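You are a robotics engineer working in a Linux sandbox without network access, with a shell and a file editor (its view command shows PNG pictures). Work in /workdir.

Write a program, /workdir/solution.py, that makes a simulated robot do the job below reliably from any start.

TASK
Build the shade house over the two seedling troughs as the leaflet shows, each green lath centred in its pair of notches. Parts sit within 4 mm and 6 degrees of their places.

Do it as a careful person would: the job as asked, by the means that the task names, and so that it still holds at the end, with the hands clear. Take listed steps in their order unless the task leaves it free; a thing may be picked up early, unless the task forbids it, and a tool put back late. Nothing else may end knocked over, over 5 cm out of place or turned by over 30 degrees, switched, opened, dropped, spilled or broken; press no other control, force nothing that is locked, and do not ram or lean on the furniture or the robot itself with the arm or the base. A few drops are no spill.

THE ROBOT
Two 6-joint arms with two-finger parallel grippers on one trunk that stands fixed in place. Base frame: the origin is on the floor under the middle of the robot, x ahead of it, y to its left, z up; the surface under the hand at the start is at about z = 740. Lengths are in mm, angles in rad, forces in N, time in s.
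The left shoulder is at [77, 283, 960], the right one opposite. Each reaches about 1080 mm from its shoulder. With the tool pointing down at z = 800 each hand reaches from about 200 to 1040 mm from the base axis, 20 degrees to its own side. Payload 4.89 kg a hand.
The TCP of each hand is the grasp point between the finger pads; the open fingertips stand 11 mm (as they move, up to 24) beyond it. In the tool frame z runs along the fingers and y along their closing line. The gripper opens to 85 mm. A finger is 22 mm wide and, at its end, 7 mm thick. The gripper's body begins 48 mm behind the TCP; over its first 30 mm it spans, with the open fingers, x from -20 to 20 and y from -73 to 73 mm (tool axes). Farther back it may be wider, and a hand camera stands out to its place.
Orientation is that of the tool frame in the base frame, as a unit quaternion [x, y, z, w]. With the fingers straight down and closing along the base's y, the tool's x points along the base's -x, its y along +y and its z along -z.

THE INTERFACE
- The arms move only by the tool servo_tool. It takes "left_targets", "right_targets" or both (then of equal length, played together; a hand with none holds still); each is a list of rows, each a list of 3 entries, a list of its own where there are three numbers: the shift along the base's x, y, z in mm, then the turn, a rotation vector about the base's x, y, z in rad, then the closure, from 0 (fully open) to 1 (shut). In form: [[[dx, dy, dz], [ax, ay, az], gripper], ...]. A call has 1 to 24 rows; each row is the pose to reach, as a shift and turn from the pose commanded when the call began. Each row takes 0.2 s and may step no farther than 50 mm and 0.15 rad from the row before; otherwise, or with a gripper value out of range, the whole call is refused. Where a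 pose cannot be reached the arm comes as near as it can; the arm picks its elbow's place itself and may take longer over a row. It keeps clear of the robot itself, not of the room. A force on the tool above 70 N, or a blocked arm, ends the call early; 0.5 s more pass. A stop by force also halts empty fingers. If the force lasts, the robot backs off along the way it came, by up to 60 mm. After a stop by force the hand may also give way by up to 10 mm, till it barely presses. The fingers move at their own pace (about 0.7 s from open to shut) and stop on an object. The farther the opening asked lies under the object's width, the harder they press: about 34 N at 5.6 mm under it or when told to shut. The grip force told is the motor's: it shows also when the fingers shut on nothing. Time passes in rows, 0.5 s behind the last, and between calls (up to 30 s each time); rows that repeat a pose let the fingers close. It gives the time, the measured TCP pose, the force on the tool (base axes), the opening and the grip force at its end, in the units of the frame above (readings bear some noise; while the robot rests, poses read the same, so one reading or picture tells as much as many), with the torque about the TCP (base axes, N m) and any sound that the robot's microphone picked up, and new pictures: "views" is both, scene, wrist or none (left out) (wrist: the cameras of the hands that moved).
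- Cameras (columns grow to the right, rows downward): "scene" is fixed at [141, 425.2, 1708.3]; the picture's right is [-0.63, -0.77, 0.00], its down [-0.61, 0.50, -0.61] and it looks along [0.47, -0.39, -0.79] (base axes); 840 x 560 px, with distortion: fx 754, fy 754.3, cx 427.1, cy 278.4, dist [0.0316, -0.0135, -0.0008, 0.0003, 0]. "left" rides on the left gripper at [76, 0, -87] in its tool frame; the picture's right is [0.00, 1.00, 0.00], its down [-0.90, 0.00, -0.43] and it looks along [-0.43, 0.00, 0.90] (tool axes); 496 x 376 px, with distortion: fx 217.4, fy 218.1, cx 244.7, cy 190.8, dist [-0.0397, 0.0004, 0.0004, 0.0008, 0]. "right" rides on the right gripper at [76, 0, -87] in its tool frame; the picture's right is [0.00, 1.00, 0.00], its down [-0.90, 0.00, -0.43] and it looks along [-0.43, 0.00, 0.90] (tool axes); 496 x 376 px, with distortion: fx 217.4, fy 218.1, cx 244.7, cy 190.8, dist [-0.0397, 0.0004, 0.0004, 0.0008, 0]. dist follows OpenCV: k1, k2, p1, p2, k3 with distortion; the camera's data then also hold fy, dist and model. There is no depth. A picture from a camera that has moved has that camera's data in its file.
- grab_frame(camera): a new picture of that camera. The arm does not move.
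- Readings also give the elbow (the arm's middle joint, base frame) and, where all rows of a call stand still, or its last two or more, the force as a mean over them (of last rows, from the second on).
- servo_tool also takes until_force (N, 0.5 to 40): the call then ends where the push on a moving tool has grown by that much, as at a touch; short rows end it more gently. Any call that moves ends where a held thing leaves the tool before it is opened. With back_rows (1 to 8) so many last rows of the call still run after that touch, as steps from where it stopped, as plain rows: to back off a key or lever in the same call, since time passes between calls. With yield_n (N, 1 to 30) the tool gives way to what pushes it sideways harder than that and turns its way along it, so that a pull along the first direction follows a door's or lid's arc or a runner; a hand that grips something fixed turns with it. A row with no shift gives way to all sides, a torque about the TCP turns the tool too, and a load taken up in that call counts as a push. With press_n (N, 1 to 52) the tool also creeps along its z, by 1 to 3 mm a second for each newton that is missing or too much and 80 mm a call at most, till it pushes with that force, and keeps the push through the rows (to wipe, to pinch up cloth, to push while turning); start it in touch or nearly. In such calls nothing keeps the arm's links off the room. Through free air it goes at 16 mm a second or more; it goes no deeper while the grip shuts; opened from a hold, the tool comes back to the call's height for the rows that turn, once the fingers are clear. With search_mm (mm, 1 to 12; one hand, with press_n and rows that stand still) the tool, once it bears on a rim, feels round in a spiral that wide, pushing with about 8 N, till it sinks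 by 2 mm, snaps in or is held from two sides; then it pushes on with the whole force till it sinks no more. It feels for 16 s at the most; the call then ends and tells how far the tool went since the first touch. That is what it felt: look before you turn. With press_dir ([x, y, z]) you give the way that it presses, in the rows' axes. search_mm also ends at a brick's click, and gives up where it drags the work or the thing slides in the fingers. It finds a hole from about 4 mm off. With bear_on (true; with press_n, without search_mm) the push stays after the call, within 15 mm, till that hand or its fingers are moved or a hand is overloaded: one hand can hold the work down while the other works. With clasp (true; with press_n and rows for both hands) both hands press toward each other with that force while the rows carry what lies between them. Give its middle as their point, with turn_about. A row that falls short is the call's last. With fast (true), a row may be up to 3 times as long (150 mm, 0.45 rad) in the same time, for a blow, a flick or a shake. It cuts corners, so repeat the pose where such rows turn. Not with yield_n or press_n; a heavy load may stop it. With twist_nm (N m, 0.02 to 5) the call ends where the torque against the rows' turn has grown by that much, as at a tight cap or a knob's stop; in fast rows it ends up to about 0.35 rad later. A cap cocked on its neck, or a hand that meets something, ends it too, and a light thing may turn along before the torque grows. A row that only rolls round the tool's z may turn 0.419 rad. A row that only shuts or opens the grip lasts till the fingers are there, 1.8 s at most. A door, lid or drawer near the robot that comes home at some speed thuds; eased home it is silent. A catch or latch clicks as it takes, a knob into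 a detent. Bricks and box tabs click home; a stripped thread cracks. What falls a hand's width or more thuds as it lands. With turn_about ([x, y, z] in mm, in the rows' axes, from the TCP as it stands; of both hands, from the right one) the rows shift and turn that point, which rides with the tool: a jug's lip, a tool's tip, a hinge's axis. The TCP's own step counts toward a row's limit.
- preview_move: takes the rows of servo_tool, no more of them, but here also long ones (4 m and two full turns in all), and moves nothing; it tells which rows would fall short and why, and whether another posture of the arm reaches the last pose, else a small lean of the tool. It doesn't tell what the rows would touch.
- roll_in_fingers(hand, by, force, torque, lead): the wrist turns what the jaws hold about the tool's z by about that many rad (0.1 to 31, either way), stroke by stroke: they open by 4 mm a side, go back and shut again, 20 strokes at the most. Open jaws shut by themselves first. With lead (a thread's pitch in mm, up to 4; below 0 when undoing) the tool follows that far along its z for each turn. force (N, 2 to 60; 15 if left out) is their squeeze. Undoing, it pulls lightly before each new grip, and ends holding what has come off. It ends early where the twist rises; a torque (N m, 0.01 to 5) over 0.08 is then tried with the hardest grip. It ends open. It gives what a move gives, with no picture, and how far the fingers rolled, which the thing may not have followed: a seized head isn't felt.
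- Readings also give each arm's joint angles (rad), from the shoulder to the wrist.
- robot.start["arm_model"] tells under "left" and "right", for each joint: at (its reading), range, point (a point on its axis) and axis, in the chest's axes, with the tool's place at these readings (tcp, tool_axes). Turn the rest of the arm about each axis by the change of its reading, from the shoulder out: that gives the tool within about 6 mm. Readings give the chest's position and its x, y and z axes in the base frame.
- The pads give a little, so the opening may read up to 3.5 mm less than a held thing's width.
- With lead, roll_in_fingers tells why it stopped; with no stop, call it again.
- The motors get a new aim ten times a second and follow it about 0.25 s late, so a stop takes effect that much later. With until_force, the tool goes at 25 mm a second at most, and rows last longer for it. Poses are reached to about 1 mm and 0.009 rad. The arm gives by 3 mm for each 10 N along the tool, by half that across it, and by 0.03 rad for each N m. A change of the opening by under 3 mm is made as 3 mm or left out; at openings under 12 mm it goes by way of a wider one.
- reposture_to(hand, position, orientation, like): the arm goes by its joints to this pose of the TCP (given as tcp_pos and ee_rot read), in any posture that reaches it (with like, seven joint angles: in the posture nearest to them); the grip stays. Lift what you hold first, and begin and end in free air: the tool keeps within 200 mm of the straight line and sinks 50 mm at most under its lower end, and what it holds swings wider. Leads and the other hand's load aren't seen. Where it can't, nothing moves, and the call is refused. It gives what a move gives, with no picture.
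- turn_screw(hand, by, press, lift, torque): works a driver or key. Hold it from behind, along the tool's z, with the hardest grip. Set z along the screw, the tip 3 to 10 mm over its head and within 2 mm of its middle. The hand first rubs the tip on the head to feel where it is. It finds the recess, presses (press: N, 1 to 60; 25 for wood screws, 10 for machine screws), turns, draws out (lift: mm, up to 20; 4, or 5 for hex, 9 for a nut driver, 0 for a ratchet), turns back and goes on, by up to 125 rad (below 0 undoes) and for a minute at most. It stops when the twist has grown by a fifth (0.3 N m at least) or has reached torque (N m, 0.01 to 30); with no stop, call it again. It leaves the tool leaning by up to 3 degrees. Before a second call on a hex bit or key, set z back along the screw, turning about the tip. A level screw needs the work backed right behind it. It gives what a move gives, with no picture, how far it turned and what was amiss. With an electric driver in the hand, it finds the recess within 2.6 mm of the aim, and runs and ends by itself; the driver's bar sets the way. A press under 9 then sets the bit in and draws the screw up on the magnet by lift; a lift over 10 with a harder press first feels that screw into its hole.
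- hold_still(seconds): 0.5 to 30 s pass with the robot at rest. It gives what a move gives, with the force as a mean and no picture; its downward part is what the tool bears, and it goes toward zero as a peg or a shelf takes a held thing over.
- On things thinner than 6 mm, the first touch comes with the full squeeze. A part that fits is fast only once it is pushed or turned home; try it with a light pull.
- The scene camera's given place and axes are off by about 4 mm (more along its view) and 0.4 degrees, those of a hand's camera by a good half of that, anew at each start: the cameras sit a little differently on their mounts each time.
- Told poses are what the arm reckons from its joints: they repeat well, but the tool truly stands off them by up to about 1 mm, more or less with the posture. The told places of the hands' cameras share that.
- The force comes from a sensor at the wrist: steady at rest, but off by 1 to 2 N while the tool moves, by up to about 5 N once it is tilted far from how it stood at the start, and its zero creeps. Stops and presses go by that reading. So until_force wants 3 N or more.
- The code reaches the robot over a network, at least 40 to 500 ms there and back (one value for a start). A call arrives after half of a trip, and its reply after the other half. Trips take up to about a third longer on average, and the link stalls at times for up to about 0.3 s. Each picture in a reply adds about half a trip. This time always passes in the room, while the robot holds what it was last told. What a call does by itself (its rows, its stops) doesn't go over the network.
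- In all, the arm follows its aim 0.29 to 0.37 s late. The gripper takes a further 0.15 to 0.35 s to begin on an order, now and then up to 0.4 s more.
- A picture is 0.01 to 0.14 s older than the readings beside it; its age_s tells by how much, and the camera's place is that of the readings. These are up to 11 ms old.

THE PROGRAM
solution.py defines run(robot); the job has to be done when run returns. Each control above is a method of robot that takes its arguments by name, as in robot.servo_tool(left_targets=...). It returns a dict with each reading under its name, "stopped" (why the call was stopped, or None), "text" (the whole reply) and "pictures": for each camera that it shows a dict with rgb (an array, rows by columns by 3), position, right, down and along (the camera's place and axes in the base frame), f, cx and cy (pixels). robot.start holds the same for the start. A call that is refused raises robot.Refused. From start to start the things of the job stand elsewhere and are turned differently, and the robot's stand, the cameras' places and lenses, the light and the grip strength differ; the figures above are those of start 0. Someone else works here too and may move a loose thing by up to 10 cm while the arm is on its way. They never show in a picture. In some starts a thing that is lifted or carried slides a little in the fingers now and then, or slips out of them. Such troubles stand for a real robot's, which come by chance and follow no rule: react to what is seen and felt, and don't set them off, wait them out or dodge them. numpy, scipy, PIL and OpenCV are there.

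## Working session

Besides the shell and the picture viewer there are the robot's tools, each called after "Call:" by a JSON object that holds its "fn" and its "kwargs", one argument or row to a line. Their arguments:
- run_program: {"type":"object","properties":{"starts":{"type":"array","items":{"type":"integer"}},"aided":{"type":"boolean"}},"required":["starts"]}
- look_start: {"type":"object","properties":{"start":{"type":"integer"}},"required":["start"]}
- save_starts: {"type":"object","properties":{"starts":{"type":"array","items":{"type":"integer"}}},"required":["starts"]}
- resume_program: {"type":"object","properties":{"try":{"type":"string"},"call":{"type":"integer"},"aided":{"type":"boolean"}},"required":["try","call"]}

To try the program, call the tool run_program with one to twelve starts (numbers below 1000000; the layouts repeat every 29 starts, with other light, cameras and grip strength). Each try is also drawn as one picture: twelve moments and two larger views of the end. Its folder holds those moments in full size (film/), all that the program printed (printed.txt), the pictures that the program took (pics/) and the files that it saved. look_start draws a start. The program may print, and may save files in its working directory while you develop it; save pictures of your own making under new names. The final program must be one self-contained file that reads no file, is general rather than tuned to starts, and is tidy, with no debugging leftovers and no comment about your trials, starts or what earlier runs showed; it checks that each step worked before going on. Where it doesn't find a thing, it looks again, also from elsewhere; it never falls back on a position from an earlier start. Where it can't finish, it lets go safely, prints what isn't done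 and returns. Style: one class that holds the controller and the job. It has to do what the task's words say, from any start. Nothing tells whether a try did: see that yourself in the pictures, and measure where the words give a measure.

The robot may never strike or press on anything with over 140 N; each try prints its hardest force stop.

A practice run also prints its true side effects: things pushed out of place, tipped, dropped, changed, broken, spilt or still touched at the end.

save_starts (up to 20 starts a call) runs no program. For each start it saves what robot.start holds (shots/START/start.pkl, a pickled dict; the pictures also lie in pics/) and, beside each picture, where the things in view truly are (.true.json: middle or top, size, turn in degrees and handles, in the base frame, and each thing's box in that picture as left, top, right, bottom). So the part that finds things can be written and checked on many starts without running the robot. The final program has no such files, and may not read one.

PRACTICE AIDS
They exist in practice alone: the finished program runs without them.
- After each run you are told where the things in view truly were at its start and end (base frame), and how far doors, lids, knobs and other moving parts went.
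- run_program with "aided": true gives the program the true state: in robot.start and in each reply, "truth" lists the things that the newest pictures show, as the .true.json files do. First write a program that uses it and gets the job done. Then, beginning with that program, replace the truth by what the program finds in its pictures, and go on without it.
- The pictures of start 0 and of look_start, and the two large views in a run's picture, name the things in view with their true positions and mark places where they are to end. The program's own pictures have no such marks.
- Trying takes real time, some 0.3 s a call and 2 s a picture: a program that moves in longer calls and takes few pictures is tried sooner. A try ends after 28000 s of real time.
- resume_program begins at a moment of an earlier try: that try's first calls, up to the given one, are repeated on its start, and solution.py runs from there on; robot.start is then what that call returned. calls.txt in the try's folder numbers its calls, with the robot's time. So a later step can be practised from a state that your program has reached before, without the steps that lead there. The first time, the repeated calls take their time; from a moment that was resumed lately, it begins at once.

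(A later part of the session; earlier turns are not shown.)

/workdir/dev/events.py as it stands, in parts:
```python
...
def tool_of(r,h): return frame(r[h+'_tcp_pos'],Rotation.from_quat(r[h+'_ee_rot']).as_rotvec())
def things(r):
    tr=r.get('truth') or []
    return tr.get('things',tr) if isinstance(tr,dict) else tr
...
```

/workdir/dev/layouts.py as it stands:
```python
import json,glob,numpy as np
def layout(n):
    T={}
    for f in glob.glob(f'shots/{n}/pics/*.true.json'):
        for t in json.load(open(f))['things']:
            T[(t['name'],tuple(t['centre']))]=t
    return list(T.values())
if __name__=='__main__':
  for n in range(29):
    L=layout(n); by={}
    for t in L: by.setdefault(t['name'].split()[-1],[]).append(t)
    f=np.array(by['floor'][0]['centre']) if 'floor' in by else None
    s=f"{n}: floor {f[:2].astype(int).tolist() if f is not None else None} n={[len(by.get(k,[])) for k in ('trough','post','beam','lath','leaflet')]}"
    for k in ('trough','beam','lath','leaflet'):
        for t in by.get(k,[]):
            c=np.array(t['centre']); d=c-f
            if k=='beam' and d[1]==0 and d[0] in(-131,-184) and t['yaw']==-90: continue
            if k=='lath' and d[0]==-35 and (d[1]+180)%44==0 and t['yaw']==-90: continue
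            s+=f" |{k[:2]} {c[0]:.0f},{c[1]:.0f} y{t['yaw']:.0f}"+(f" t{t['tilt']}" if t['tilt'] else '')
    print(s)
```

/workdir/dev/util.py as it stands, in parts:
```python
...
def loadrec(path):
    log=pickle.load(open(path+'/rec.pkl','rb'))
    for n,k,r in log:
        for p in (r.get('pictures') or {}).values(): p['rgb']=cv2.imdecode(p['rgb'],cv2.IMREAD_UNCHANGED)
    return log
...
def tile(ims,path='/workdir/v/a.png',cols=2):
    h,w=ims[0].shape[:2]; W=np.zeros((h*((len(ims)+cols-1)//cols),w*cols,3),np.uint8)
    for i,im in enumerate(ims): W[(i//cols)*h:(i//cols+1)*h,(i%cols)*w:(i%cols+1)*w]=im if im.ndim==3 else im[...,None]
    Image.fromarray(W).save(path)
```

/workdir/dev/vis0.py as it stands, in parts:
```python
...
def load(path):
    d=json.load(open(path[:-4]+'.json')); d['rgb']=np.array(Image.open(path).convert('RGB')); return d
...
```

```bash
cd /workdir && for f in build rec dev_run drop_run replay stats events util calls sim; do echo "=== $f"; cat dev/$f.py; done; nproc; free -g
```

```text
=== build
import sys,glob
def source():
    return ''.join(open(f).read() for f in sorted(glob.glob('/workdir/dev/src/*.py')))
if __name__=='__main__':
    s=source()
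    for extra in sys.argv[1:]: s+='\n\n'+open(extra).read()
    open('/workdir/solution.py','w').write(s)
=== rec
import pickle, time, traceback, atexit
class Recorder:
    def __init__(s, robot):
        s._r = robot; s.start = robot.start; s.Refused = robot.Refused; s.log = [('start', {}, robot.start)]
    def __getattr__(s, name):
        def call(**kw):
            r = getattr(s._r, name)(**kw); s.log.append((name, kw, r)); return r
        return call
    def save(s):
        out = []
        for name, kw, r in s.log:
            r = dict(r)
            if r.get('pictures'):
                r['pictures'] = {k: dict(p, rgb=cv2.imencode('.png', np.ascontiguousarray(p['rgb']))[1]) for k, p in r['pictures'].items()}
            out.append((name, kw, r))
        pickle.dump(out, open('rec.pkl', 'wb'))
=== dev_run
def run(robot):
    rec = Recorder(robot)
    b = ShadeHouseBuilder(rec)
    lines = []
    def note(*w):
        lines.append(f"[{len(rec.log)}] " + " ".join(str(x) for x in w))
    b.note = note
    import builtins
    real = builtins.print
    globals()['print'] = lambda *w: (note('PRINT', *w), real(*w))
    try:
        b.run()
    except Exception:
        note(traceback.format_exc()); real(traceback.format_exc()[-600:])
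    finally:
        rec.save(); open('notes.txt', 'w').write("\n".join(lines) + "\n")
=== drop_run
import random
def run(robot):
    rec = Recorder(robot)
    b = ShadeHouseBuilder(rec)
    lines = []
    def note(*w):
        lines.append(f"[{len(rec.log)}] " + " ".join(str(x) for x in w))
    b.note = note
    import builtins
    real = builtins.print
    globals()['print'] = lambda *w: note('PRINT', *w)
    rng = random.Random(float(robot.start['pictures']['left']['rgb'].sum()))
    plain = rec.__getattr__('servo_tool')
    st = dict(left=None, load=None, n=0)
    def servo_tool(**kw):
        h = 'left' if 'left_targets' in kw else 'right'; hand = b.hands[h]; key = h + '_targets'; rows = kw[key]
        if hand.load is None: st['load'] = None; return plain(**kw)
        if st['load'] is None:
            st['load'] = hand.load; kind = hand.load.kind
            st['left'] = rng.randint(3, 15) if rng.random() < CHANCE[kind] and st['n'] < 5 and not hasattr(hand.load, 'fell') else None
        if st['left'] is None or 'until_force' in kw or len(rows) < 2: return plain(**kw)
        if st['left'] >= len(rows): st['left'] -= len(rows); return plain(**kw)
        k = st['left']; st['left'] = None; st['n'] += 1; hand.load.fell = True
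        opened = 1 - (hand.width + 5) / 85
        rows = [[r[0], r[1], r[2] if i < k - 1 else opened] for i, r in enumerate(rows[:k + 2])]
        plain(**{key: (rows + [rows[-1]] * 3)[:24]})
        r = dict(plain(**{key: [[[0, 0, 0], [0, 0, 0], 1.0]] * 3}))
        r['stopped'] = 'the held thing left the tool'
        note('DROP', hand.load.kind); return r
    rec.servo_tool = servo_tool
    try:
        b.run()
    except Exception:
        note(traceback.format_exc()); real(traceback.format_exc()[-600:])
    finally:
        rec.save(); open('notes.txt', 'w').write("\n".join(lines) + "\n"); real([l for l in lines if 'PRINT' in l][-2:])
CHANCE = dict(trough=0.4, post=0.3, beam=0.5, lath=0.3)
=== replay
"""Replays a recorded run with the source of that run; returns the builder at the first departure or at call `upto`."""
from util import *
class Halt(BaseException): pass
def replay(run,upto=10**9,current=False,show=False):
    log=loadrec(run); ns={}
    src=source() if current else open(run+'/solution.py').read().split('import pickle, time, traceback')[0]
    exec(src,ns); ns['print']=lambda *a:None
    class R(Replay):
        def __getattr__(s,name):
            def call(**kw):
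                if s.i>=min(upto,len(s.log)): raise Halt()
                n,k,r=s.log[s.i]
                if n!=name: print('departs at',s.i); raise Halt()
                s.i+=1; return r
            return call
    rp=R(log); b=ns['ShadeHouseBuilder'](rp); b.note=(lambda *a:print(rp.i,*a)) if show else lambda *a:None
    try: b.run()
    except Halt: pass
    return b,log
def dump(b,path):
    d={k:v for k,v in vars(b).items() if k not in('robot','note','outlines','grip_tables','hand_shapes')}; pickle.dump(d,open(path,'wb'))
def restore(path,log):
    rp=Replay(log); b=ShadeHouseBuilder(rp); vars(b).update(pickle.load(open(path,'rb'))); b.note=lambda *a:None; return b
if __name__=='__main__':
    b,log=replay(sys.argv[1],int(sys.argv[2])); dump(b,sys.argv[3])
=== stats
import sys,re
for run in sys.argv[1:]:
    L=[l for l in open(run+'/notes.txt') if 'judge' not in l]
    out=[];cur=None
    for l in L:
        w=l.split()
        if len(w)<2: continue
        if w[1]=='take': cur=[f"{w[0]}{w[2][:2]}{w[3][0].upper()}{w[4]}"]; out.append(cur)
        elif cur is None: continue
        elif w[1]=='grip':
            v=[float(x) for x in re.findall(r'-?\d+\.?\d*',l.split('grip')[1])]
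            cur.append(f"g{v[0]:.2f}"+(f"({v[2]:.0f},{v[4]:.0f},{v[6]:.0f}d)" if max(abs(v[2]),abs(v[4]),abs(v[6]))>1.5 else ''))
        elif w[1]=='felt': cur.append('f'+w[3])
        elif w[1]=='put': cur.append('p'+w[2])
        elif w[1]=='misfit':
            v=[float(x) for x in re.findall(r'-?\d+\.?\d*',l.split('misfit')[1])]; cur.append(f"m{max(map(abs,v[:6])):.1f}/{v[6]}")
        elif w[1] in('doubt','STOP','PRINT','house','moved'): cur.append('<'+' '.join(w[1:])[:70]+'>')
    print(run,' | '.join(' '.join(c) for c in out))
=== events
from util import *
def tool_of(r,h): return frame(r[h+'_tcp_pos'],Rotation.from_quat(r[h+'_ee_rot']).as_rotvec())
def things(r):
    tr=r.get('truth') or []
    return tr.get('things',tr) if isinstance(tr,dict) else tr
def events(run):
  log=pickle.load(open(run+'/rec.pkl','rb')); known=[]; last=log[0][2]; prev=None
  for i,(n,k,r) in enumerate(log):
    if n=='servo_tool':
        last=r
        if r['stopped'] and 'changed by as much' not in r['stopped']: print(i,'STOP',r['stopped'][:150])
        snd=[l for l in r['text'].split('\n') if 'sound' in l.lower() or 'heard' in l.lower()]
        if snd: print(i,snd)
        if max(r['left_gripper_force'],r['right_gripper_force'])<8: prev=None
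        continue
    held=None
    for h in SIDE:
        if last[h+'_gripper_force']>8 and last[h+'_finger_gap']>8 and things(r):
            T=tool_of(last,h); held=min(things(r),key=lambda t:length(np.array(t['centre'])-T[:3,3]))
            now=np.r_[carry(inverse(T),np.array(held['centre'],float)),held.get('tilt',0)]
            if prev is not None and length(now[:3]-prev[:3])>2 or (prev is None and 3<now[3]<177): print(i,'INHAND',held['name'],None if prev is None else prev.round(1),now.round(1))
            prev=now
    for t in things(r):
        if t is held: continue
        c=np.array(t['centre'],float)
        if not any(nm==t['name'] and length(c-x)<3 for nm,x in known):
            known.append((t['name'],c))
            if i>66 and not (abs(c[2]-{'trough':786,'post':827,'beam':891,'lath':899}.get(t['name'].split()[-1],0))<1.1): print(i,'NEW',t['name'],t['centre'],t.get('yaw'),t.get('tilt'))
if __name__=='__main__':
  for run in sys.argv[1:]: print('==',run); events(run)
=== util
import sys,pickle,time,glob; sys.path.insert(0,'/workdir/dev')
from build import source
exec(source())
from layouts import layout
from PIL import Image
np.set_printoptions(precision=2,suppress=True,linewidth=200)
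def loadrec(path):
    log=pickle.load(open(path+'/rec.pkl','rb'))
    for n,k,r in log:
        for p in (r.get('pictures') or {}).values(): p['rgb']=cv2.imdecode(p['rgb'],cv2.IMREAD_UNCHANGED)
    return log
class Replay:
    Refused=RuntimeError
    def __init__(s,log): s.log=log; s.start=log[0][2]; s.i=1
    def __getattr__(s,name):
        def call(**kw):
            n,k,r=s.log[s.i]; assert n==name,(s.i,n,name); s.i+=1; return r
        return call
def views_of(log,cls=None):
    rp=Replay(log); b=(cls or ShadeHouseBuilder)(rp); V=[]
    for i,(n,k,r) in enumerate(log):
        if n=='grab_frame':
            rp.i=i-1; v=b.look(b.hands[k['camera']]); v.call=i; v.tool=v.hand.tool; V.append(v)
    return b,V
def overlay(res,scale=2):
    out={}
    for view,t in res.traces:
        if id(view) not in out:
            im=np.clip(view.image,0,255)*(0.6+0.4*view.clear[...,None])
            out[id(view)]=cv2.resize(im.astype(np.uint8),None,fx=scale,fy=scale,interpolation=cv2.INTER_CUBIC)
        im=out[id(view)]
        for p,a,o,f in zip(t.pixel,t.across,t.offset,t.found):
            q=(p+0.5)*scale-0.5; e=(p+a*o+0.5)*scale-0.5
            cv2.circle(im,tuple(int(round(x)) for x in q),1,(0,0,255) if f>0.25 and abs(o)<1 else (255,0,0),-1)
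            if f>0.25: cv2.line(im,tuple(int(round(x)) for x in q),tuple(int(round(x)) for x in e),(0,255,255),1)
    return list(out.values())
def tile(ims,path='/workdir/v/a.png',cols=2):
    h,w=ims[0].shape[:2]; W=np.zeros((h*((len(ims)+cols-1)//cols),w*cols,3),np.uint8)
    for i,im in enumerate(ims): W[(i//cols)*h:(i//cols+1)*h,(i%cols)*w:(i%cols+1)*w]=im if im.ndim==3 else im[...,None]
    Image.fromarray(W).save(path)
=== calls
from util import *
log=loadrec(sys.argv[1]); a=int(sys.argv[2]) if len(sys.argv)>2 else 0; z=int(sys.argv[3]) if len(sys.argv)>3 else 9999
for i,(n,k,r) in enumerate(log):
    if not a<=i<=z: continue
    if n=='grab_frame': print(i,'PIC',k['camera']); continue
    if n=='start': print(r['left_tcp_pos'],r['right_tcp_pos']); continue
    h='left' if 'left_targets' in k else 'right'; rows=k[h+'_targets']
    R=Rotation.from_quat(r[h+'_ee_rot']).as_matrix()
    print(i,r['time'],h[0],len(rows),np.round(rows[-1][0],1),'->',r[h+'_tcp_pos'],'z',R[:,2].round(2),'x',R[:2,0].round(1),'gap',r[h+'_finger_gap'],'F',r[h+'_wrist_force'],k.get('until_force',''),(r['stopped'] or '')[:int(sys.argv[4]) if len(sys.argv)>4 else 60])
=== sim
"""Planner-only dry run on true layouts."""
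from util import *
def world(n):
    b=ShadeHouseBuilder(Record(start=pickle.load(open(f'/workdir/shots/{n}/start.pkl','rb'))))
    L=layout(n); f=np.array([t for t in L if 'floor' in t['name']][0]['centre'])
    b.floor.pose=frame(f)@spin('z',90); b.middle[:2]=f[:2]; b.board.pose=frame(f+(-55,0,-16))@spin('z',-90); b.rack.pose=b.board.pose@frame(RACK_ON_BOARD)
    b.leaflet.pose=frame(f+(125,0,-22))@spin('z',-90)@spin('x',62)@frame((0,148.5,0))
    for t in L:
        k=t['name'].split()[-1]; c=np.array(t['centre'],float)
        if k not in SYMMETRIES: continue
        p=b.missing(k)[0]
        if k=='post': p.pose=frame(c)@spin('y',-90); continue
        P=frame(c)@spin('z',t['yaw']+90*(k=='lath'))
        if t['tilt']:
            opts=[P@spin('x',s*t['tilt']) for s in (1,-1)]; P=max(opts,key=lambda P:P[0,2]*(-1 if k=='beam' else 1))
        p.pose=P@frame((0,0,-5 if k=='trough' else 0))
    b.lay_out_seats(); return b
if __name__=='__main__':
  for n in map(int,sys.argv[1:]):
    b=world(n); out=[]; t0=time.time()
    for seat in b.seats:
        loose=[p for p in b.things(seat.kind) if p.seat is None]; ready=[p for p in loose if b.lies_on(p)==0]
        goals=[b.seat_pose(seat)@t for t in SYMMETRIES[seat.kind][:24]]
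        pl=b.plan(ready,goals)
        if pl is None:
            part=loose[0]; got=[]
            def stop(plan): got.append(plan); raise Stuck()
            b.pick_up=stop
            try: b.move_aside(part)
            except (Stuck,Setback): pass
            out.append(f"{seat.kind[0]}:ASIDE({b.lies_on(part)},{[(round(p.cost,1),p.hand.name,p.goal[:3,3].round()) for p in got]})")
        else:
            part=pl.part; T=pl.goal@pl.grip.hold; K=part.pose@pl.turn@pl.grip.take
            tl=lambda T: int(round(np.degrees(np.arccos(np.clip(-T[2,2],-1,1)))))
            out.append(f"{seat.kind[0]}{pl.hand.name[0].upper()}{pl.cost:.1f}"+(f"/{tl(K)},{tl(T)}" if tl(K) or tl(T) else '')+(f"@{pl.grip.hold[0,3]:.0f}" if seat.kind in('trough',) or n==0 else ''))
            for h in b.hands.values(): h.parked=h is not pl.hand
        part.pose=b.seat_pose(seat); part.seat=seat; seat.part=part
    print(n,f"{time.time()-t0:.0f}s",' '.join(out),flush=True)
2
               total        used        free      shared  buff/cache   available
Mem:               3           0           3           0           0           3
Swap:              0           0           0
```

```bash
cd /workdir && python dev/stats.py runs/011_start118 runs/011_start127 runs/011_start137 && python dev/events.py runs/011_start118 runs/011_start120 runs/011_start124 runs/011_start129 runs/011_start130 runs/011_start133 | cut -c1-170
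```

```text
runs/011_start118 [79]trL2.2 g0.96 f0.3 p0.99 m0.4/0.1 | [97]trL0.2 g1.00 g1.00 f3.1 f3.0 g1.00 f3.3 f3.4 g1.00 f6.2 f3.2 g1.00 f3.7 p0.91 m1.3/0.3 | [136]poL0.9 g0.70 g0.77 f0.6 p0.79 m0.7/0.2 | [157]poL0.0 g0.79 <doubt trough [641. 48. 782.] 0.46 72 0.74> g0.79 f1.6 p0.79 m0.5/0.1 | [179]poL0.2 g0.93 g0.86 f0.5 p0.83 m0.4/0.1 | [200]poL0.0 g0.72 g0.84 f0.9 p0.94 m7.6/3.8 <doubt post [610. 170. 835.] 0.44 40 1.0> <moved post [609.6 169.5 835.4] [614.9 170. 827.4]> <PRINT Trying again: something has been moved> | [233]poL0.1 g0.80(6,-4,4d) g0.70 f16.7 f3.2 g0.89(-1,3,2d) g0.84 f0.3 p0.9 m7.3/3.4 <doubt post [609. 169. 836.] 0.35 40 1.0> <moved post [609.1 169.3 835.6] [615.2 169.8 827.6]> <PRINT Trying again: something has been moved> | [274]poL0.1 g0.80(6,-2,4d) g0.76 f2.0 p0.99 <doubt post [610. 170. 835.] 0.43 40 1.0> <moved post [609.7 169.8 835.1] [616.1 170. 827.5]> <PRINT Trying again: something has been moved> | [306]poL0.1 g0.80(6,-1,5d) g0.86 f0.7 p0.96 <doubt post [610. 169. 834.] 0.46 40 1.0> <moved post [609.6 169.1 834.4] [615.3 169.3 826.6]> <PRINT Trying again: something has been moved> | [338]poL0.1 g0.82(6,-3,4d) g0.83 f1.6 p0.99 m0.6/0.0 <doubt trough [642. 48. 782.] 0.41 32 1.0> | [365]beL1.9 g0.94 f0.3 p0.8 m0.4/0.1 | [383]beL10.7 | [404]beL2.0 g0.89 f-0.1 p0.81 m0.5/0.1 | [422]laL0.8 g1.00 f-1.1 p0.98 m0.7/0.0 | [440]laR0.8 g1.00 f-0.5 p1.0 m0.3/0.1 | [458]laR0.6 g0.97 f-0.1 p0.98 m0.6/0.3 | [475]laR0.3 g0.86 f-0.6 p1.0 m0.6/0.1 | [493]laR0.3 g0.97 f-1.0 p0.97 m0.9/0.3 | [512]laR1.3 <PRINT Trying again: the seat of a lath is out of the arm's reach>
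runs/011_start127 [66]trL1.1 <STOP stopped in row 1 (left hand): the held thing left the tool; the c> <PRINT Trying again: a trough slipped out of the fingers> | [82]trL0.8 g0.88(0,-1,2d) f-0.1 p0.99 m0.5/0.1 <PRINT Trying again: a trough is out of the arm's reach> <PRINT Trying again: a trough is out of the arm's reach> <PRINT Trying again: a trough is out of the arm's reach> <PRINT Trying again: a trough is out of the arm's reach> <PRINT Trying again: a trough is out of the arm's reach> <PRINT Trying again: a trough is out of the arm's reach> <PRINT Trying again: a trough is out of the arm's reach> <PRINT Trying again: a trough is out of the arm's reach> <PRINT Trying again: a trough is out of the arm's reach> <PRINT Trying again: a trough is out of the arm's reach> <PRINT Trying again: a trough is out of the arm's reach> <PRINT Trying again: a trough is out of the arm's reach> <PRINT Trying again: a trough is out of the arm's reach> <PRINT Trying again: a trough is out of the arm's reach> <PRINT Trying again: a trough is out of the arm's reach> <PRINT Trying again: a trough is out of the arm's reach> <PRINT Trying again: a trough is out of the arm's reach> <PRINT Trying again: a trough is out of the arm's reach> <PRINT Trying again: a trough is out of the arm's reach> <PRINT Trying again: a trough is out of the arm's reach> <PRINT Stopping: too many attempts have failed> <PRINT Not done: 1 x trough, 4 x post, 2 x beam, 6 x lath>
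runs/011_start137 
== runs/011_start118
102 INHAND seedling trough None [-0.5 -0.   9.9  4. ]
130 NEW seedling trough [642.0, 48.0, 789.0] -90.0 11
238 INHAND round post None [ 5.   0.  54.2  4. ]
279 INHAND round post None [ 4.4 -0.5 54.4  5. ]
311 INHAND round post None [ 5.5 -0.5 54.1  5. ]
343 INHAND round post None [ 5.2 -0.5 53.1  5. ]
396 NEW notched beam [538.0, 167.0, 761.0] 90.0 0
== runs/011_start120
161 STOP stopped in row 5 (left hand): the held thing left the tool; the commanded pose is now the measured one
165 NEW round post [477.0, 211.0, 761.0] -9.0 90
== runs/011_start124
101 STOP stopped in row 5 (left hand): the held thing left the tool; the commanded pose is now the measured one
105 NEW round post [822.0, 261.0, 749.0] -165.0 90
== runs/011_start129
87 INHAND seedling trough None [-13.3   0.7  11.5   4. ]
== runs/011_start130
77 NEW seedling trough [728.0, 322.0, 772.0] -90.0 0
92 STOP stopped in row 3 (left hand): the held thing left the tool; the commanded pose is now the measured one
96 NEW seedling trough [714.0, 324.0, 772.0] -90.0 0
283 STOP stopped in row 4 (right hand): the held thing left the tool; the commanded pose is now the measured one
352 STOP stopped in row 4 (right hand): the held thing left the tool; the commanded pose is now the measured one
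352 ['heard: thud']
== runs/011_start133
87 INHAND seedling trough None [-7.2 -0.2 17.4 11. ]
108 NEW seedling trough [592.0, -52.0, 789.0] -90.0 11
124 INHAND seedling trough None [-6.7 -0.7 12.6  4. ]
332 NEW green lath [534.0, -227.0, 757.0] -90.0 0
370 NEW green lath [489.0, 47.0, 757.0] 178.0 0
382 STOP stopped in row 3 (left hand): the held thing left the tool; the commanded pose is now the measured one
387 NEW green lath [491.0, 50.0, 757.0] 178.0 0
402 INHAND green lath None [-24.2   0.2  22.    9. ]
```

```bash
cd /workdir && grep -v judge runs/011_start118/notes.txt | sed -n 18,110p | cut -c1-150; python dev/calls.py runs/011_start118 90 132 | cut -c1-170
```

```text
[51] found lath [ 646.2 -175.8  756.7] [1. 0. 0.] [-0.  0.  1.]
[51] found lath [ 646.2 -131.5  757.3] [ 1. -0. -0.] [0. 0. 1.]
[51] found lath [ 657.4 -354.1  756.5] [ 1. -0.  0.] [-0.  0.  1.]
[51] found lath [ 645.6 -264.1  757.1] [ 1. -0.  0.] [-0.  0.  1.]
[51] found lath [ 645.7 -219.9  757.2] [1. 0. 0.] [-0.  0.  1.]
[57]   doubt trough [528. 449. 766.] 0.23 19 0.71
[57]   moved trough [598.9 305.2 766.7] [598.1 305.1 766.8]
[58] PRINT Trying again: something has been moved
[64] found trough [529.3 447.7 765.7] [0.76 0.65 0.01] [-0.06  0.05  1.  ]
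[68]   doubt trough [529. 448. 766.] 0.23 20 0.63
[68]   moved trough [597.7 305.3 766.7] [598.1 305.4 766.8]
[69] PRINT Trying again: something has been moved
[75] found trough [529.1 447.5 765.9] [0.76 0.65 0.01] [-0.05  0.04  1.  ]
[79] take trough left 2.2 [598.1 305.  766.9] [ 0.2 -0.1  0.2] 51.0
[87]   grip 0.96 53 [0.1 0.1 0.1] [ 0.8 -0.  -0. ]
[87]   off [ -0.5   0.3 -24.9] 0.7
[89]   felt True 0.3 [-0.1  0.1]
[93]   put 0.99 75 [718.1  48.2 780.8]
[93]   misfit [-0.4  0.2 -0.  -0.2  0.2 -0.2] 0.1
[97] take trough left 0.2 [528.6 447.3 766.2] [-0.5 -0.2  0.4] 51.0
[103]   grip 1.0 52 [ 0.3  0.5 -0.6] [4.3 0.4 0.1]
[103]   off [ -1.4  -0.3 -24.6] 4.0
[106]   grip 1.0 52 [ 0.1  0.  -0.1] [ 0.2  0.2 -0. ]
[106]   off [ -0.8   0.6 -24. ] 0.6
[108]   felt True 3.1 [-0.2 -0.4]
[109]   felt True 3.0 [-0.3 -0.3]
[112]   grip 1.0 50 [ 0.  0. -0.] [-0.  0.  0.]
[112]   off [  0.2  -0.9 -23.7] 0.5
[114]   felt True 3.3 [-0.1 -0.2]
[115]   felt True 3.4 [-0.  -0.4]
[118]   grip 1.0 50 [ 0.  -0.   0.1] [-0.1  0.   0. ]
[118]   off [  0.1  -0.6 -23.8] 0.6
[120]   felt True 6.2 [ 0.3 -0. ]
[121]   felt True 3.2 [-0.4 -1. ]
[125]   grip 1.0 50 [ 0.   0.  -0.2] [-0. -0.  0.]
[125]   off [  0.1   0.6 -24.8] 0.4
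[127]   felt True 3.7 [0.2 0.8]
[131]   put 0.91 69 [641.3  47.8 781.6]
[131]   misfit [-1.3 -0.5  0.7 -0.7 -0.5  0.7] 0.3
[136] take post left 0.9 [724.9 258.2 825.9] [-0.2  0.1 -0. ] 29.0
[144]   grip 0.7 28 [0.4 0.3 0.1] [ 0.1  0.1 -0. ]
[147]   grip 0.77 30 [0.1 0.  0.1] [ 0.   0.1 -0. ]
[147]   off [  0.4   0.4 -31.7] 0.4
[149]   felt True 0.6 [ 0.2 -0.2]
[153]   put 0.79 35 [750.8 -73.5 827. ]
[153]   misfit [ 0.7 -0.  -0.3  0.6 -0.3 -0.3] 0.2
[157] take post left 0.0 [723.5 437.5 826.1] [-1.4 -0.3 -0. ] 29.0
[166]   grip 0.79 30 [-0.9  0.4 -0.4] [ 0.2 -0.1 -0. ]
[169]   doubt trough [641.  48. 782.] 0.46 72 0.74
[169]   grip 0.79 28 [-0.1  0.1  0.1] [-0.  0. -0.]
[169]   off [ -0.6  -0.5 -32.1] 0.1
[171]   felt True 1.6 [ 0.1 -0.1]
[175]   put 0.79 30 [751.1 170.4 826.8]
[175]   misfit [ 0.5  0.3 -0.1  0.4  0.1 -0.1] 0.1
[179] take post left 0.2 [724.9 318.3 826.1] [-0.4  0.3  0. ] 29.0
[187]   grip 0.93 34 [0.1 0.2 0.1] [-0.1  0.1 -0. ]
[190]   grip 0.86 31 [ 0.1 -0.2 -0. ] [0.1 0.1 0. ]
[190]   off [  0.8   0.8 -31.8] 0.1
[192]   felt True 0.5 [ 0.1 -0.4]
[196]   put 0.83 31 [610.6 -73.8 827.4]
[196]   misfit [ 0.3 -0.4 -0.   0.4 -0.2 -0. ] 0.1
[200] take post left 0.0 [724.7 378.2 826.2] [0.  0.3 0. ] 29.0
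[206]   grip 0.72 27 [0. 0. 0.] [ 0.  -0.1 -0. ]
[209]   grip 0.84 32 [ 0.1 -0.   0.2] [0.1 0.1 0. ]
[209]   off [ -0.4  -0.2 -32.1] 0.1
[211]   felt True 0.9 [0.3 0. ]
[215]   put 0.94 37 [614.4 169.7 827.9]
[215]   misfit [ 7.6 -1.8  0.9  0.4  0.1  0.7] 3.8
[223] found post [609.6 169.5 835.4] [-0.04 -0.02  1.  ] [0.86 0.51 0.04]
[228]   doubt post [610. 170. 835.] 0.44 40 1.0
[228]   moved post [609.6 169.5 835.4] [614.9 170.  827.4]
[229] PRINT Trying again: something has been moved
[233] take post left 0.1 [615.  169.5 827.4] [ 0.  -0.5 -0. ] 29.0
[239]   grip 0.8 32 [ 6.5 -0.4 -3.7] [ 0.4  3.6 -0. ]
[242]   grip 0.7 27 [ 0.1 -0.2  0.6] [ 0.1 -0.2 -0. ]
[242]   off [  0.4   0.5 -31.9] 0.4
[244]   felt True 16.7 [ 0.6 -0.1]
[245]   felt True 3.2 [ 0.2 -0.4]
[249]   grip 0.89 35 [-1.4  0.1  2.8] [ 0.   2.1 -0. ]
[252]   grip 0.84 34 [-0.2 -0.1  0. ] [ 0.1 -0.1 -0. ]
[252]   off [ -0.   -1.4 -31.8] 0.2
[254]   felt True 0.3 [-0.  -0.1]
[258]   put 0.9 36 [614.6 169.2 825.5]
[258]   misfit [ 7.3 -2.2 -1.5  1.1 -0.4 -1.7] 3.4
[265] found post [609.1 169.3 835.6] [-0.04 -0.02  1.  ] [0.86 0.5  0.04]
[269]   doubt post [609. 169. 836.] 0.35 40 1.0
[269]   moved post [609.1 169.3 835.6] [615.2 169.8 827.6]
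[270] PRINT Trying again: something has been moved
[274] take post left 0.1 [614.9 169.3 827.5] [-0.2 -0.5 -0. ] 29.0
[280]   grip 0.8 32 [ 6.3 -0.1 -2.2] [ 0.3  4.4 -0.1]
[283]   grip 0.76 30 [-0.1 -0.1  0.5] [ 0.1 -0.1 -0. ]
[283]   off [ -0.9   0.  -31.6] 0.1
[285]   felt True 2.0 [-0.  -0.1]
90 170.1 l 5 [-0.8  0.  65. ] -> [717.4, 48.7, 862.9] z [ 0.01 -0.01 -1.  ] x [0. 1.] gap 45.1 F [0.1, 0.0, -0.4]  
91 171.0 l 1 [0. 0. 0.] -> [717.3, 48.6, 863.3] z [ 0.01 -0.01 -1.  ] x [0. 1.] gap 45.1 F [-0.1, 0.2, -0.3]  
92 PIC left
93 176.9 l 22 [-192.   403.3  -15.9] -> [525.3, 451.7, 846.7] z [ 0.06 -0.04 -1.  ] x [-0.8 -0.6] gap 51.1 F [0.3, 0.3, -0.6]  
94 178.8 l 6 [  1.2  -1.4 -26.4] -> [526.8, 450.1, 821.2] z [ 0.06 -0.04 -1.  ] x [-0.8 -0.6] gap 51.1 F [-0.1, -0.2, 0.0] 6.0 
95 179.8 l 1 [0. 0. 0.] -> [526.7, 450.1, 821.2] z [ 0.06 -0.04 -1.  ] x [-0.8 -0.6] gap 51.1 F [0.0, -0.3, 0.0]  
96 PIC left
97 182.7 l 8 [  1.   -1.9 -38.4] -> [526.9, 448.7, 781.8] z [ 0.05 -0.05 -1.  ] x [-0.8 -0.6] gap 51.1 F [-0.1, 0.0, 0.1] 6.0 
98 184.5 l 3 [0. 0. 0.] -> [527.1, 448.6, 782.0] z [ 0.05 -0.05 -1.  ] x [-0.8 -0.6] gap 39.6 F [0.0, 0.1, -0.4]  
99 185.8 l 3 [ 0.  0. 30.] -> [527.3, 448.6, 812.2] z [ 0.05 -0.05 -1.  ] x [-0.8 -0.6] gap 39.6 F [-0.2, 0.2, -2.1]  
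100 190.9 l 22 [ 115.9 -400.4    8.6] -> [642.9, 48.3, 820.8] z [ 0.    0.01 -1.  ] x [0. 1.] gap 39.6 F [-0.1, 0.1, -1.5]  
101 191.9 l 1 [0. 0. 0.] -> [643.0, 48.5, 820.9] z [ 0.  0. -1.] x [-0.  1.] gap 39.6 F [-0.2, 0.0, -1.5]  
102 PIC left
103 193.9 l 1 [-1.4 -0.3 -0.6] -> [642.2, 47.2, 820.5] z [ 0.07  0.   -1.  ] x [0. 1.] gap 39.6 F [0.0, 0.0, -1.8]  
104 194.8 l 1 [0. 0. 0.] -> [642.3, 47.3, 820.4] z [ 0.07  0.   -1.  ] x [0. 1.] gap 39.6 F [0.0, 0.0, -1.8]  
105 PIC left
106 196.9 l 1 [ -0.8   0.6 -14. ] -> [641.4, 48.6, 806.2] z [ 0.07 -0.01 -1.  ] x [-0.  1.] gap 39.6 F [0.4, 0.3, -2.2]  
107 198.6 l 6 [  0.2  -0.5 -14.8] -> [641.4, 47.7, 799.5] z [ 0.08 -0.01 -1.  ] x [-0.  1.] gap 39.1 F [-0.6, -0.1, -0.3] 4.0 stopped in row 5 (left hand): the force on t
108 200.1 l 4 [ 0.2  0.4 -8.1] -> [641.3, 47.8, 799.4] z [ 0.08 -0.01 -1.  ] x [-0.  1.] gap 39.1 F [0.2, -0.4, 0.1] 8.0 stopped in row 4 (left hand): the force on the to
109 201.4 l 3 [ 0.3  0.3 21. ] -> [641.2, 49.0, 820.4] z [ 0.07  0.   -1.  ] x [0. 1.] gap 39.1 F [0.0, 0.1, -1.8]  
110 202.3 l 1 [0. 0. 0.] -> [641.2, 48.9, 820.2] z [ 0.07  0.   -1.  ] x [0. 1.] gap 39.1 F [0.2, -0.2, -1.9]  
111 PIC left
112 204.3 l 1 [  0.2  -0.9 -13.7] -> [641.9, 47.6, 806.5] z [ 0.07  0.   -1.  ] x [-0.  1.] gap 39.1 F [0.1, -0.1, -1.9]  
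113 206.1 l 7 [ -0.4   0.6 -15.1] -> [641.4, 48.0, 799.7] z [ 0.08 -0.01 -1.  ] x [-0.  1.] gap 39.1 F [0.2, 0.1, -0.9] 4.0 stopped in row 6 (left hand): the force on the
114 207.6 l 4 [ 0.1  0.2 -8.3] -> [641.5, 47.8, 799.8] z [ 0.08 -0.01 -1.  ] x [0. 1.] gap 39.1 F [0.3, -0.1, -0.4] 8.0 stopped in row 4 (left hand): the force on the too
115 208.9 l 3 [ 0.   0.4 20.6] -> [641.4, 48.4, 819.6] z [ 0.07  0.   -1.  ] x [0. 1.] gap 39.1 F [0.0, 0.1, -2.2]  
116 209.9 l 1 [0. 0. 0.] -> [641.4, 48.4, 820.1] z [ 0.07  0.   -1.  ] x [0. 1.] gap 39.1 F [0.0, 0.1, -2.0]  
117 PIC left
118 211.8 l 1 [  0.1   0.7 -13.8] -> [641.3, 48.7, 806.2] z [ 0.07  0.   -1.  ] x [-0.  1.] gap 39.1 F [-0.2, -0.1, -1.6]  
119 213.3 l 6 [  0.4   0.8 -14.7] -> [642.0, 49.5, 802.7] z [ 0.07 -0.01 -1.  ] x [-0.  1.] gap 39.1 F [0.3, -0.4, -2.0] 4.0 stopped in row 4 (left hand): the force on th
120 214.8 l 5 [ -0.3   0.  -11.2] -> [641.3, 48.5, 799.7] z [ 0.08 -0.01 -1.  ] x [-0.  1.] gap 39.1 F [0.1, -0.3, -0.8] 8.0 stopped in row 4 (left hand): the force on th
121 216.1 l 3 [ 0.4  1.  20.8] -> [642.0, 50.7, 819.9] z [ 0.08 -0.   -1.  ] x [0. 1.] gap 39.1 F [0.0, -0.2, -1.8]  
122 217.0 l 1 [-0.3 -2.5  0.6] -> [641.4, 47.3, 821.2] z [ 0.07  0.   -1.  ] x [-0.  1.] gap 39.1 F [-0.1, 0.1, -2.2]  
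123 218.0 l 1 [0. 0. 0.] -> [641.6, 47.4, 821.3] z [ 0.07  0.   -1.  ] x [-0.  1.] gap 39.1 F [0.1, -0.1, -2.5]  
124 PIC left
125 219.9 l 1 [  0.1  -0.7 -14.8] -> [641.9, 47.3, 806.0] z [ 0.08 -0.   -1.  ] x [0. 1.] gap 39.1 F [0.2, 0.1, -1.6]  
126 221.5 l 6 [ -0.3  -0.2 -14.6] -> [641.8, 47.9, 800.1] z [ 0.08 -0.01 -1.  ] x [-0.  1.] gap 39.1 F [0.1, -0.3, -1.4] 4.0 stopped in row 5 (left hand): the force on th
127 223.2 l 3 [0. 0. 0.] -> [641.7, 46.9, 800.2] z [ 0.08 -0.01 -1.  ] x [-0.  1.] gap 45.1 F [-0.2, -0.3, -0.5]  
128 225.0 l 5 [-5.  -0.  64.8] -> [636.8, 47.1, 864.5] z [ 0.08 -0.01 -1.  ] x [-0.  1.] gap 45.1 F [0.2, 0.1, -0.8]  
129 225.9 l 1 [0. 0. 0.] -> [636.8, 47.0, 864.4] z [ 0.08 -0.01 -1.  ] x [-0.  1.] gap 45.1 F [0.3, 0.2, -0.9]  
130 PIC left
131 228.2 l 1 [ 0.  0. 30.] -> [636.9, 46.8, 894.8] z [ 0.08 -0.01 -1.  ] x [-0.  1.] gap 29.3 F [0.0, 0.0, -0.6]  
132 232.2 l 16 [ 86.1 211.4  40.1] -> [722.7, 258.6, 934.3] z [ 0.17 -0.01 -0.99] x [-1.  0.] gap 29.3 F [0.2, -0.1, -0.9]  
```

```bash
cd /workdir && ls runs/011_start118 runs/011_start118/film; cat runs/011_start118/printed.txt | tail -30
```

```text
runs/011_start118:
calls.txt
film
film.png
notes.txt
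pics
printed.txt
rec.pkl
solution.py

runs/011_start118/film:
00_0s.png
01_26s.png
02_63s.png
03_115s.png
04_144s.png
05_204s.png
06_255s.png
07_352s.png
08_436s.png
09_541s.png
10_750s.png
11_820s.png
Trying again: something has been moved
Trying again: something has been moved
Trying again: something has been moved
Trying again: something has been moved
Trying again: something has been moved
Trying again: something has been moved
Trying again: the seat of a lath is out of the arm's reach
lution.py", line 1347, in run
    b.run()
    ~~~~~^^
  File "solution.py", line 1295, in run
    self.build()
    ~~~~~~~~~~^^
  File "solution.py", line 1281, in build
    self.search(hand)
    ~~~~~~~~~~~^^^^^^
  File "solution.py", line 878, in search
    self.check_things(views)
    ~~~~~~~~~~~~~~~~~^^^^^^^
  File "solution.py", line 912, in check_things
    found = self.fit(self.house(), views, (1.5, 1.5, 0.5, 0.01, 0.01, 0.3))
  File "solution.py", line 583, in fit
    total, hand = np.zeros(12), views[0].hand
                                ~~~~~^^^
IndexError: list index out of range
```

```bash
cd /workdir && cat > dev/tr.py <<'EOF'
from events import *
log=pickle.load(open(sys.argv[1]+'/rec.pkl','rb')); a,z=int(sys.argv[2]),int(sys.argv[3]); key=sys.argv[4]
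for i,(n,k,r) in enumerate(log):
    if n=='servo_tool': last=r
    if a<=i<=z and n=='grab_frame':
        h=k['camera']; T=tool_of(last,h)
        print(i,h,T[:3,3].round(1),T[:3,2].round(2),[(t['centre'],t.get('yaw'),t.get('tilt')) for t in things(r) if key in t['name']])
EOF
python dev/tr.py runs/011_start118 90 132 trough; python dev/tr.py runs/011_start133 70 135 trough;  grep -v judge runs/011_start133/notes.txt | awk -F'[][]' '$2>60 && $2<140' | cut -c1-150
```

```text
92 left [717.3  48.6 863.3] [ 0.01 -0.01 -1.  ] [([528.0, 448.0, 772.0], 40.0, 0), ([718.0, 48.0, 786.0], -90.0, 0)]
96 left [526.7 450.1 821.2] [ 0.06 -0.04 -1.  ] [([528.0, 448.0, 772.0], 40.0, 0), ([718.0, 48.0, 786.0], -90.0, 0)]
102 left [643.   48.5 820.9] [ 0.  0. -1.] [([643.0, 48.0, 811.0], -90.0, 4), ([718.0, 48.0, 786.0], -90.0, 0)]
105 left [642.3  47.3 820.4] [ 0.07  0.   -1.  ] [([643.0, 47.0, 810.0], -90.0, 8), ([718.0, 48.0, 786.0], -90.0, 0)]
111 left [641.2  48.9 820.2] [ 0.07  0.   -1.  ] [([643.0, 49.0, 810.0], -90.0, 8), ([718.0, 48.0, 786.0], -90.0, 0)]
117 left [641.4  48.4 820.1] [ 0.07  0.   -1.  ] [([643.0, 49.0, 810.0], -90.0, 7), ([718.0, 48.0, 786.0], -90.0, 0)]
124 left [641.6  47.4 821.3] [ 0.07  0.   -1.  ] [([643.0, 48.0, 811.0], -90.0, 7), ([718.0, 48.0, 786.0], -90.0, 0)]
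130 left [636.8  47.  864.4] [ 0.08 -0.01 -1.  ] [([642.0, 48.0, 789.0], -90.0, 11), ([718.0, 48.0, 786.0], -90.0, 0)]
71 left [666.5 -52.  863.9] [ 0.01 -0.   -1.  ] [([668.0, -52.0, 786.0], 90.0, 0), ([723.0, 253.0, 772.0], 86.0, 0)]
78 left [732.5 246.8 822.5] [-0.14  0.02 -0.99] [([668.0, -52.0, 786.0], 90.0, 0), ([723.0, 253.0, 772.0], 86.0, 0)]
87 left [593.2 -44.8 827.4] [ 0.01 -0.   -1.  ] [([668.0, -52.0, 786.0], 90.0, 0), ([593.0, -52.0, 810.0], -90.0, 11)]
90 left [589.7 -45.  829.5] [ 0.11 -0.   -0.99] [([668.0, -52.0, 786.0], 90.0, 0), ([591.0, -52.0, 812.0], -90.0, 6)]
96 left [590.4 -44.9 828.9] [ 0.11  0.01 -0.99] [([668.0, -52.0, 786.0], 90.0, 0), ([592.0, -52.0, 811.0], -90.0, 6)]
102 left [589.  -44.2 828.9] [ 0.1  -0.   -0.99] [([668.0, -52.0, 786.0], 90.0, 0), ([590.0, -51.0, 812.0], -90.0, 6)]
108 left [582.7 -42.9 872.9] [ 0.11 -0.01 -0.99] [([668.0, -52.0, 786.0], 90.0, 0), ([592.0, -52.0, 789.0], -90.0, 11)]
111 left [ 574.7 -121.3 1020. ] [ 0.  0. -1.] [([668.0, -52.0, 786.0], 90.0, 0), ([592.0, -52.0, 789.0], -90.0, 11)]
114 left [ 574.3   18.1 1019.1] [-0. -0. -1.] [([668.0, -52.0, 786.0], 90.0, 0), ([592.0, -52.0, 789.0], -90.0, 11)]
118 left [598.4 -44.4 838.4] [-0.11 -0.   -0.99] [([668.0, -52.0, 786.0], 90.0, 0), ([592.0, -52.0, 789.0], -90.0, 11)]
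124 left [592.7 -45.3 822.6] [ 0.01  0.   -1.  ] [([668.0, -52.0, 786.0], 90.0, 0), ([592.0, -52.0, 810.0], -90.0, 4)]
127 left [591.6 -45.2 823.9] [ 0.06 -0.01 -1.  ] [([668.0, -52.0, 786.0], 90.0, 0), ([592.0, -52.0, 811.0], -90.0, 1)]
133 left [587.8 -45.1 864.3] [ 0.06 -0.   -1.  ] [([668.0, -52.0, 786.0], 90.0, 0), ([592.0, -52.0, 786.0], -90.0, 0)]
[66]   grip 0.99 52 [ 0.4  0.1 -0.3] [ 0.9 -0.1  0. ]
[66]   off [ -0.7  -1.2 -22.5] 0.9
[68]   felt True 0.3 [-0.  -0.4]
[72]   put 1.0 76 [668.4 -51.5 781.7]
[72]   misfit [-0.1 -0.2 -0.3 -0.1 -0.2 -0.1] 0.1
[79] take trough left 4.0 [722.8 253.  768. ] [-1.7 -0.5 -0.3] 51.0
[88]   grip 1.0 56 [0.1 0.1 1.6] [ 5.9 -0.   0.1]
[88]   off [ -3.2  -0.2 -22.5] 5.9
[91]   grip 1.0 56 [-0.   0.1 -0.1] [-0.  -0.1  0. ]
[91]   off [  0.3   0.2 -24.4] 0.3
[93]   felt True 2.6 [-0.  -0.3]
[94]   felt True 2.6 [-0.  -0.2]
[97]   grip 0.98 56 [ 0.1 -0.   0. ] [-0.   0.3 -0.1]
[97]   off [ -0.5  -0.  -23.8] 0.8
[99]   felt True 3.1 [-0.3  0.2]
[100]   felt True 2.5 [ 0.3 -0.1]
[103]   grip 0.98 56 [-0. -0. -0.] [-0.1  0.1 -0. ]
[103]   off [  0.9  -0.4 -23.9] 0.3
[105]   felt True 2.9 [ 0.5 -0.9]
[109]   put 0.91 69 [594.7 -51.5 777.6]
[109]   misfit [ 3.1 -0.1 -4.9  1.9 -0.1 -3.8] 1.3
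[115] found trough [593.  -50.8 785.1] [ 0.01  1.   -0.  ] [0.11 0.   0.99]
[115]   misfit [0.2 0.5 3.1 1.3 0.5 2.8] 6.3
[119] take trough left 0.7 [593.  -51.3 784.5] [-0.  -0.5 -0.5] 51.0
[125]   grip 1.0 51 [0.1 0.3 0.3] [ 3.4  0.1 -0.3]
[125]   off [ -1.2   0.1 -23.4] 3.0
[128]   grip 1.0 51 [ 0.  0. -0.] [ 0.2  0.1 -0. ]
[128]   off [ -0.2  -0.2 -24.5] 0.6
[130]   felt True -0.4 [ 0.2 -0.7]
[134]   put 0.99 75 [592.7 -51.7 781.8]
[134]   misfit [ 0.4 -0.3 -0.2  0.4 -0.3 -0. ] 0.1
[139] take post left 1.2 [674.6 158.9 826.7] [-0.9 -0.1 -0. ] 29.0
```

```bash
cd /workdir && cat > dev/pics.py <<'EOF'
from util import *
log=loadrec(sys.argv[1]); ims=[]
for c in map(int,sys.argv[2:]):
    n,k,r=log[c]; p=list(r['pictures'].values())[0]['rgb']; im=cv2.resize(np.ascontiguousarray(p[...,:3]),None,fx=1.5,fy=1.5,interpolation=cv2.INTER_CUBIC)
    cv2.putText(im,str(c),(5,20),0,0.7,(255,0,0),2); ims.append(im)
tile(ims)
EOF
python dev/pics.py runs/011_start118 96 102 124 130
```

```text
(no output)
```

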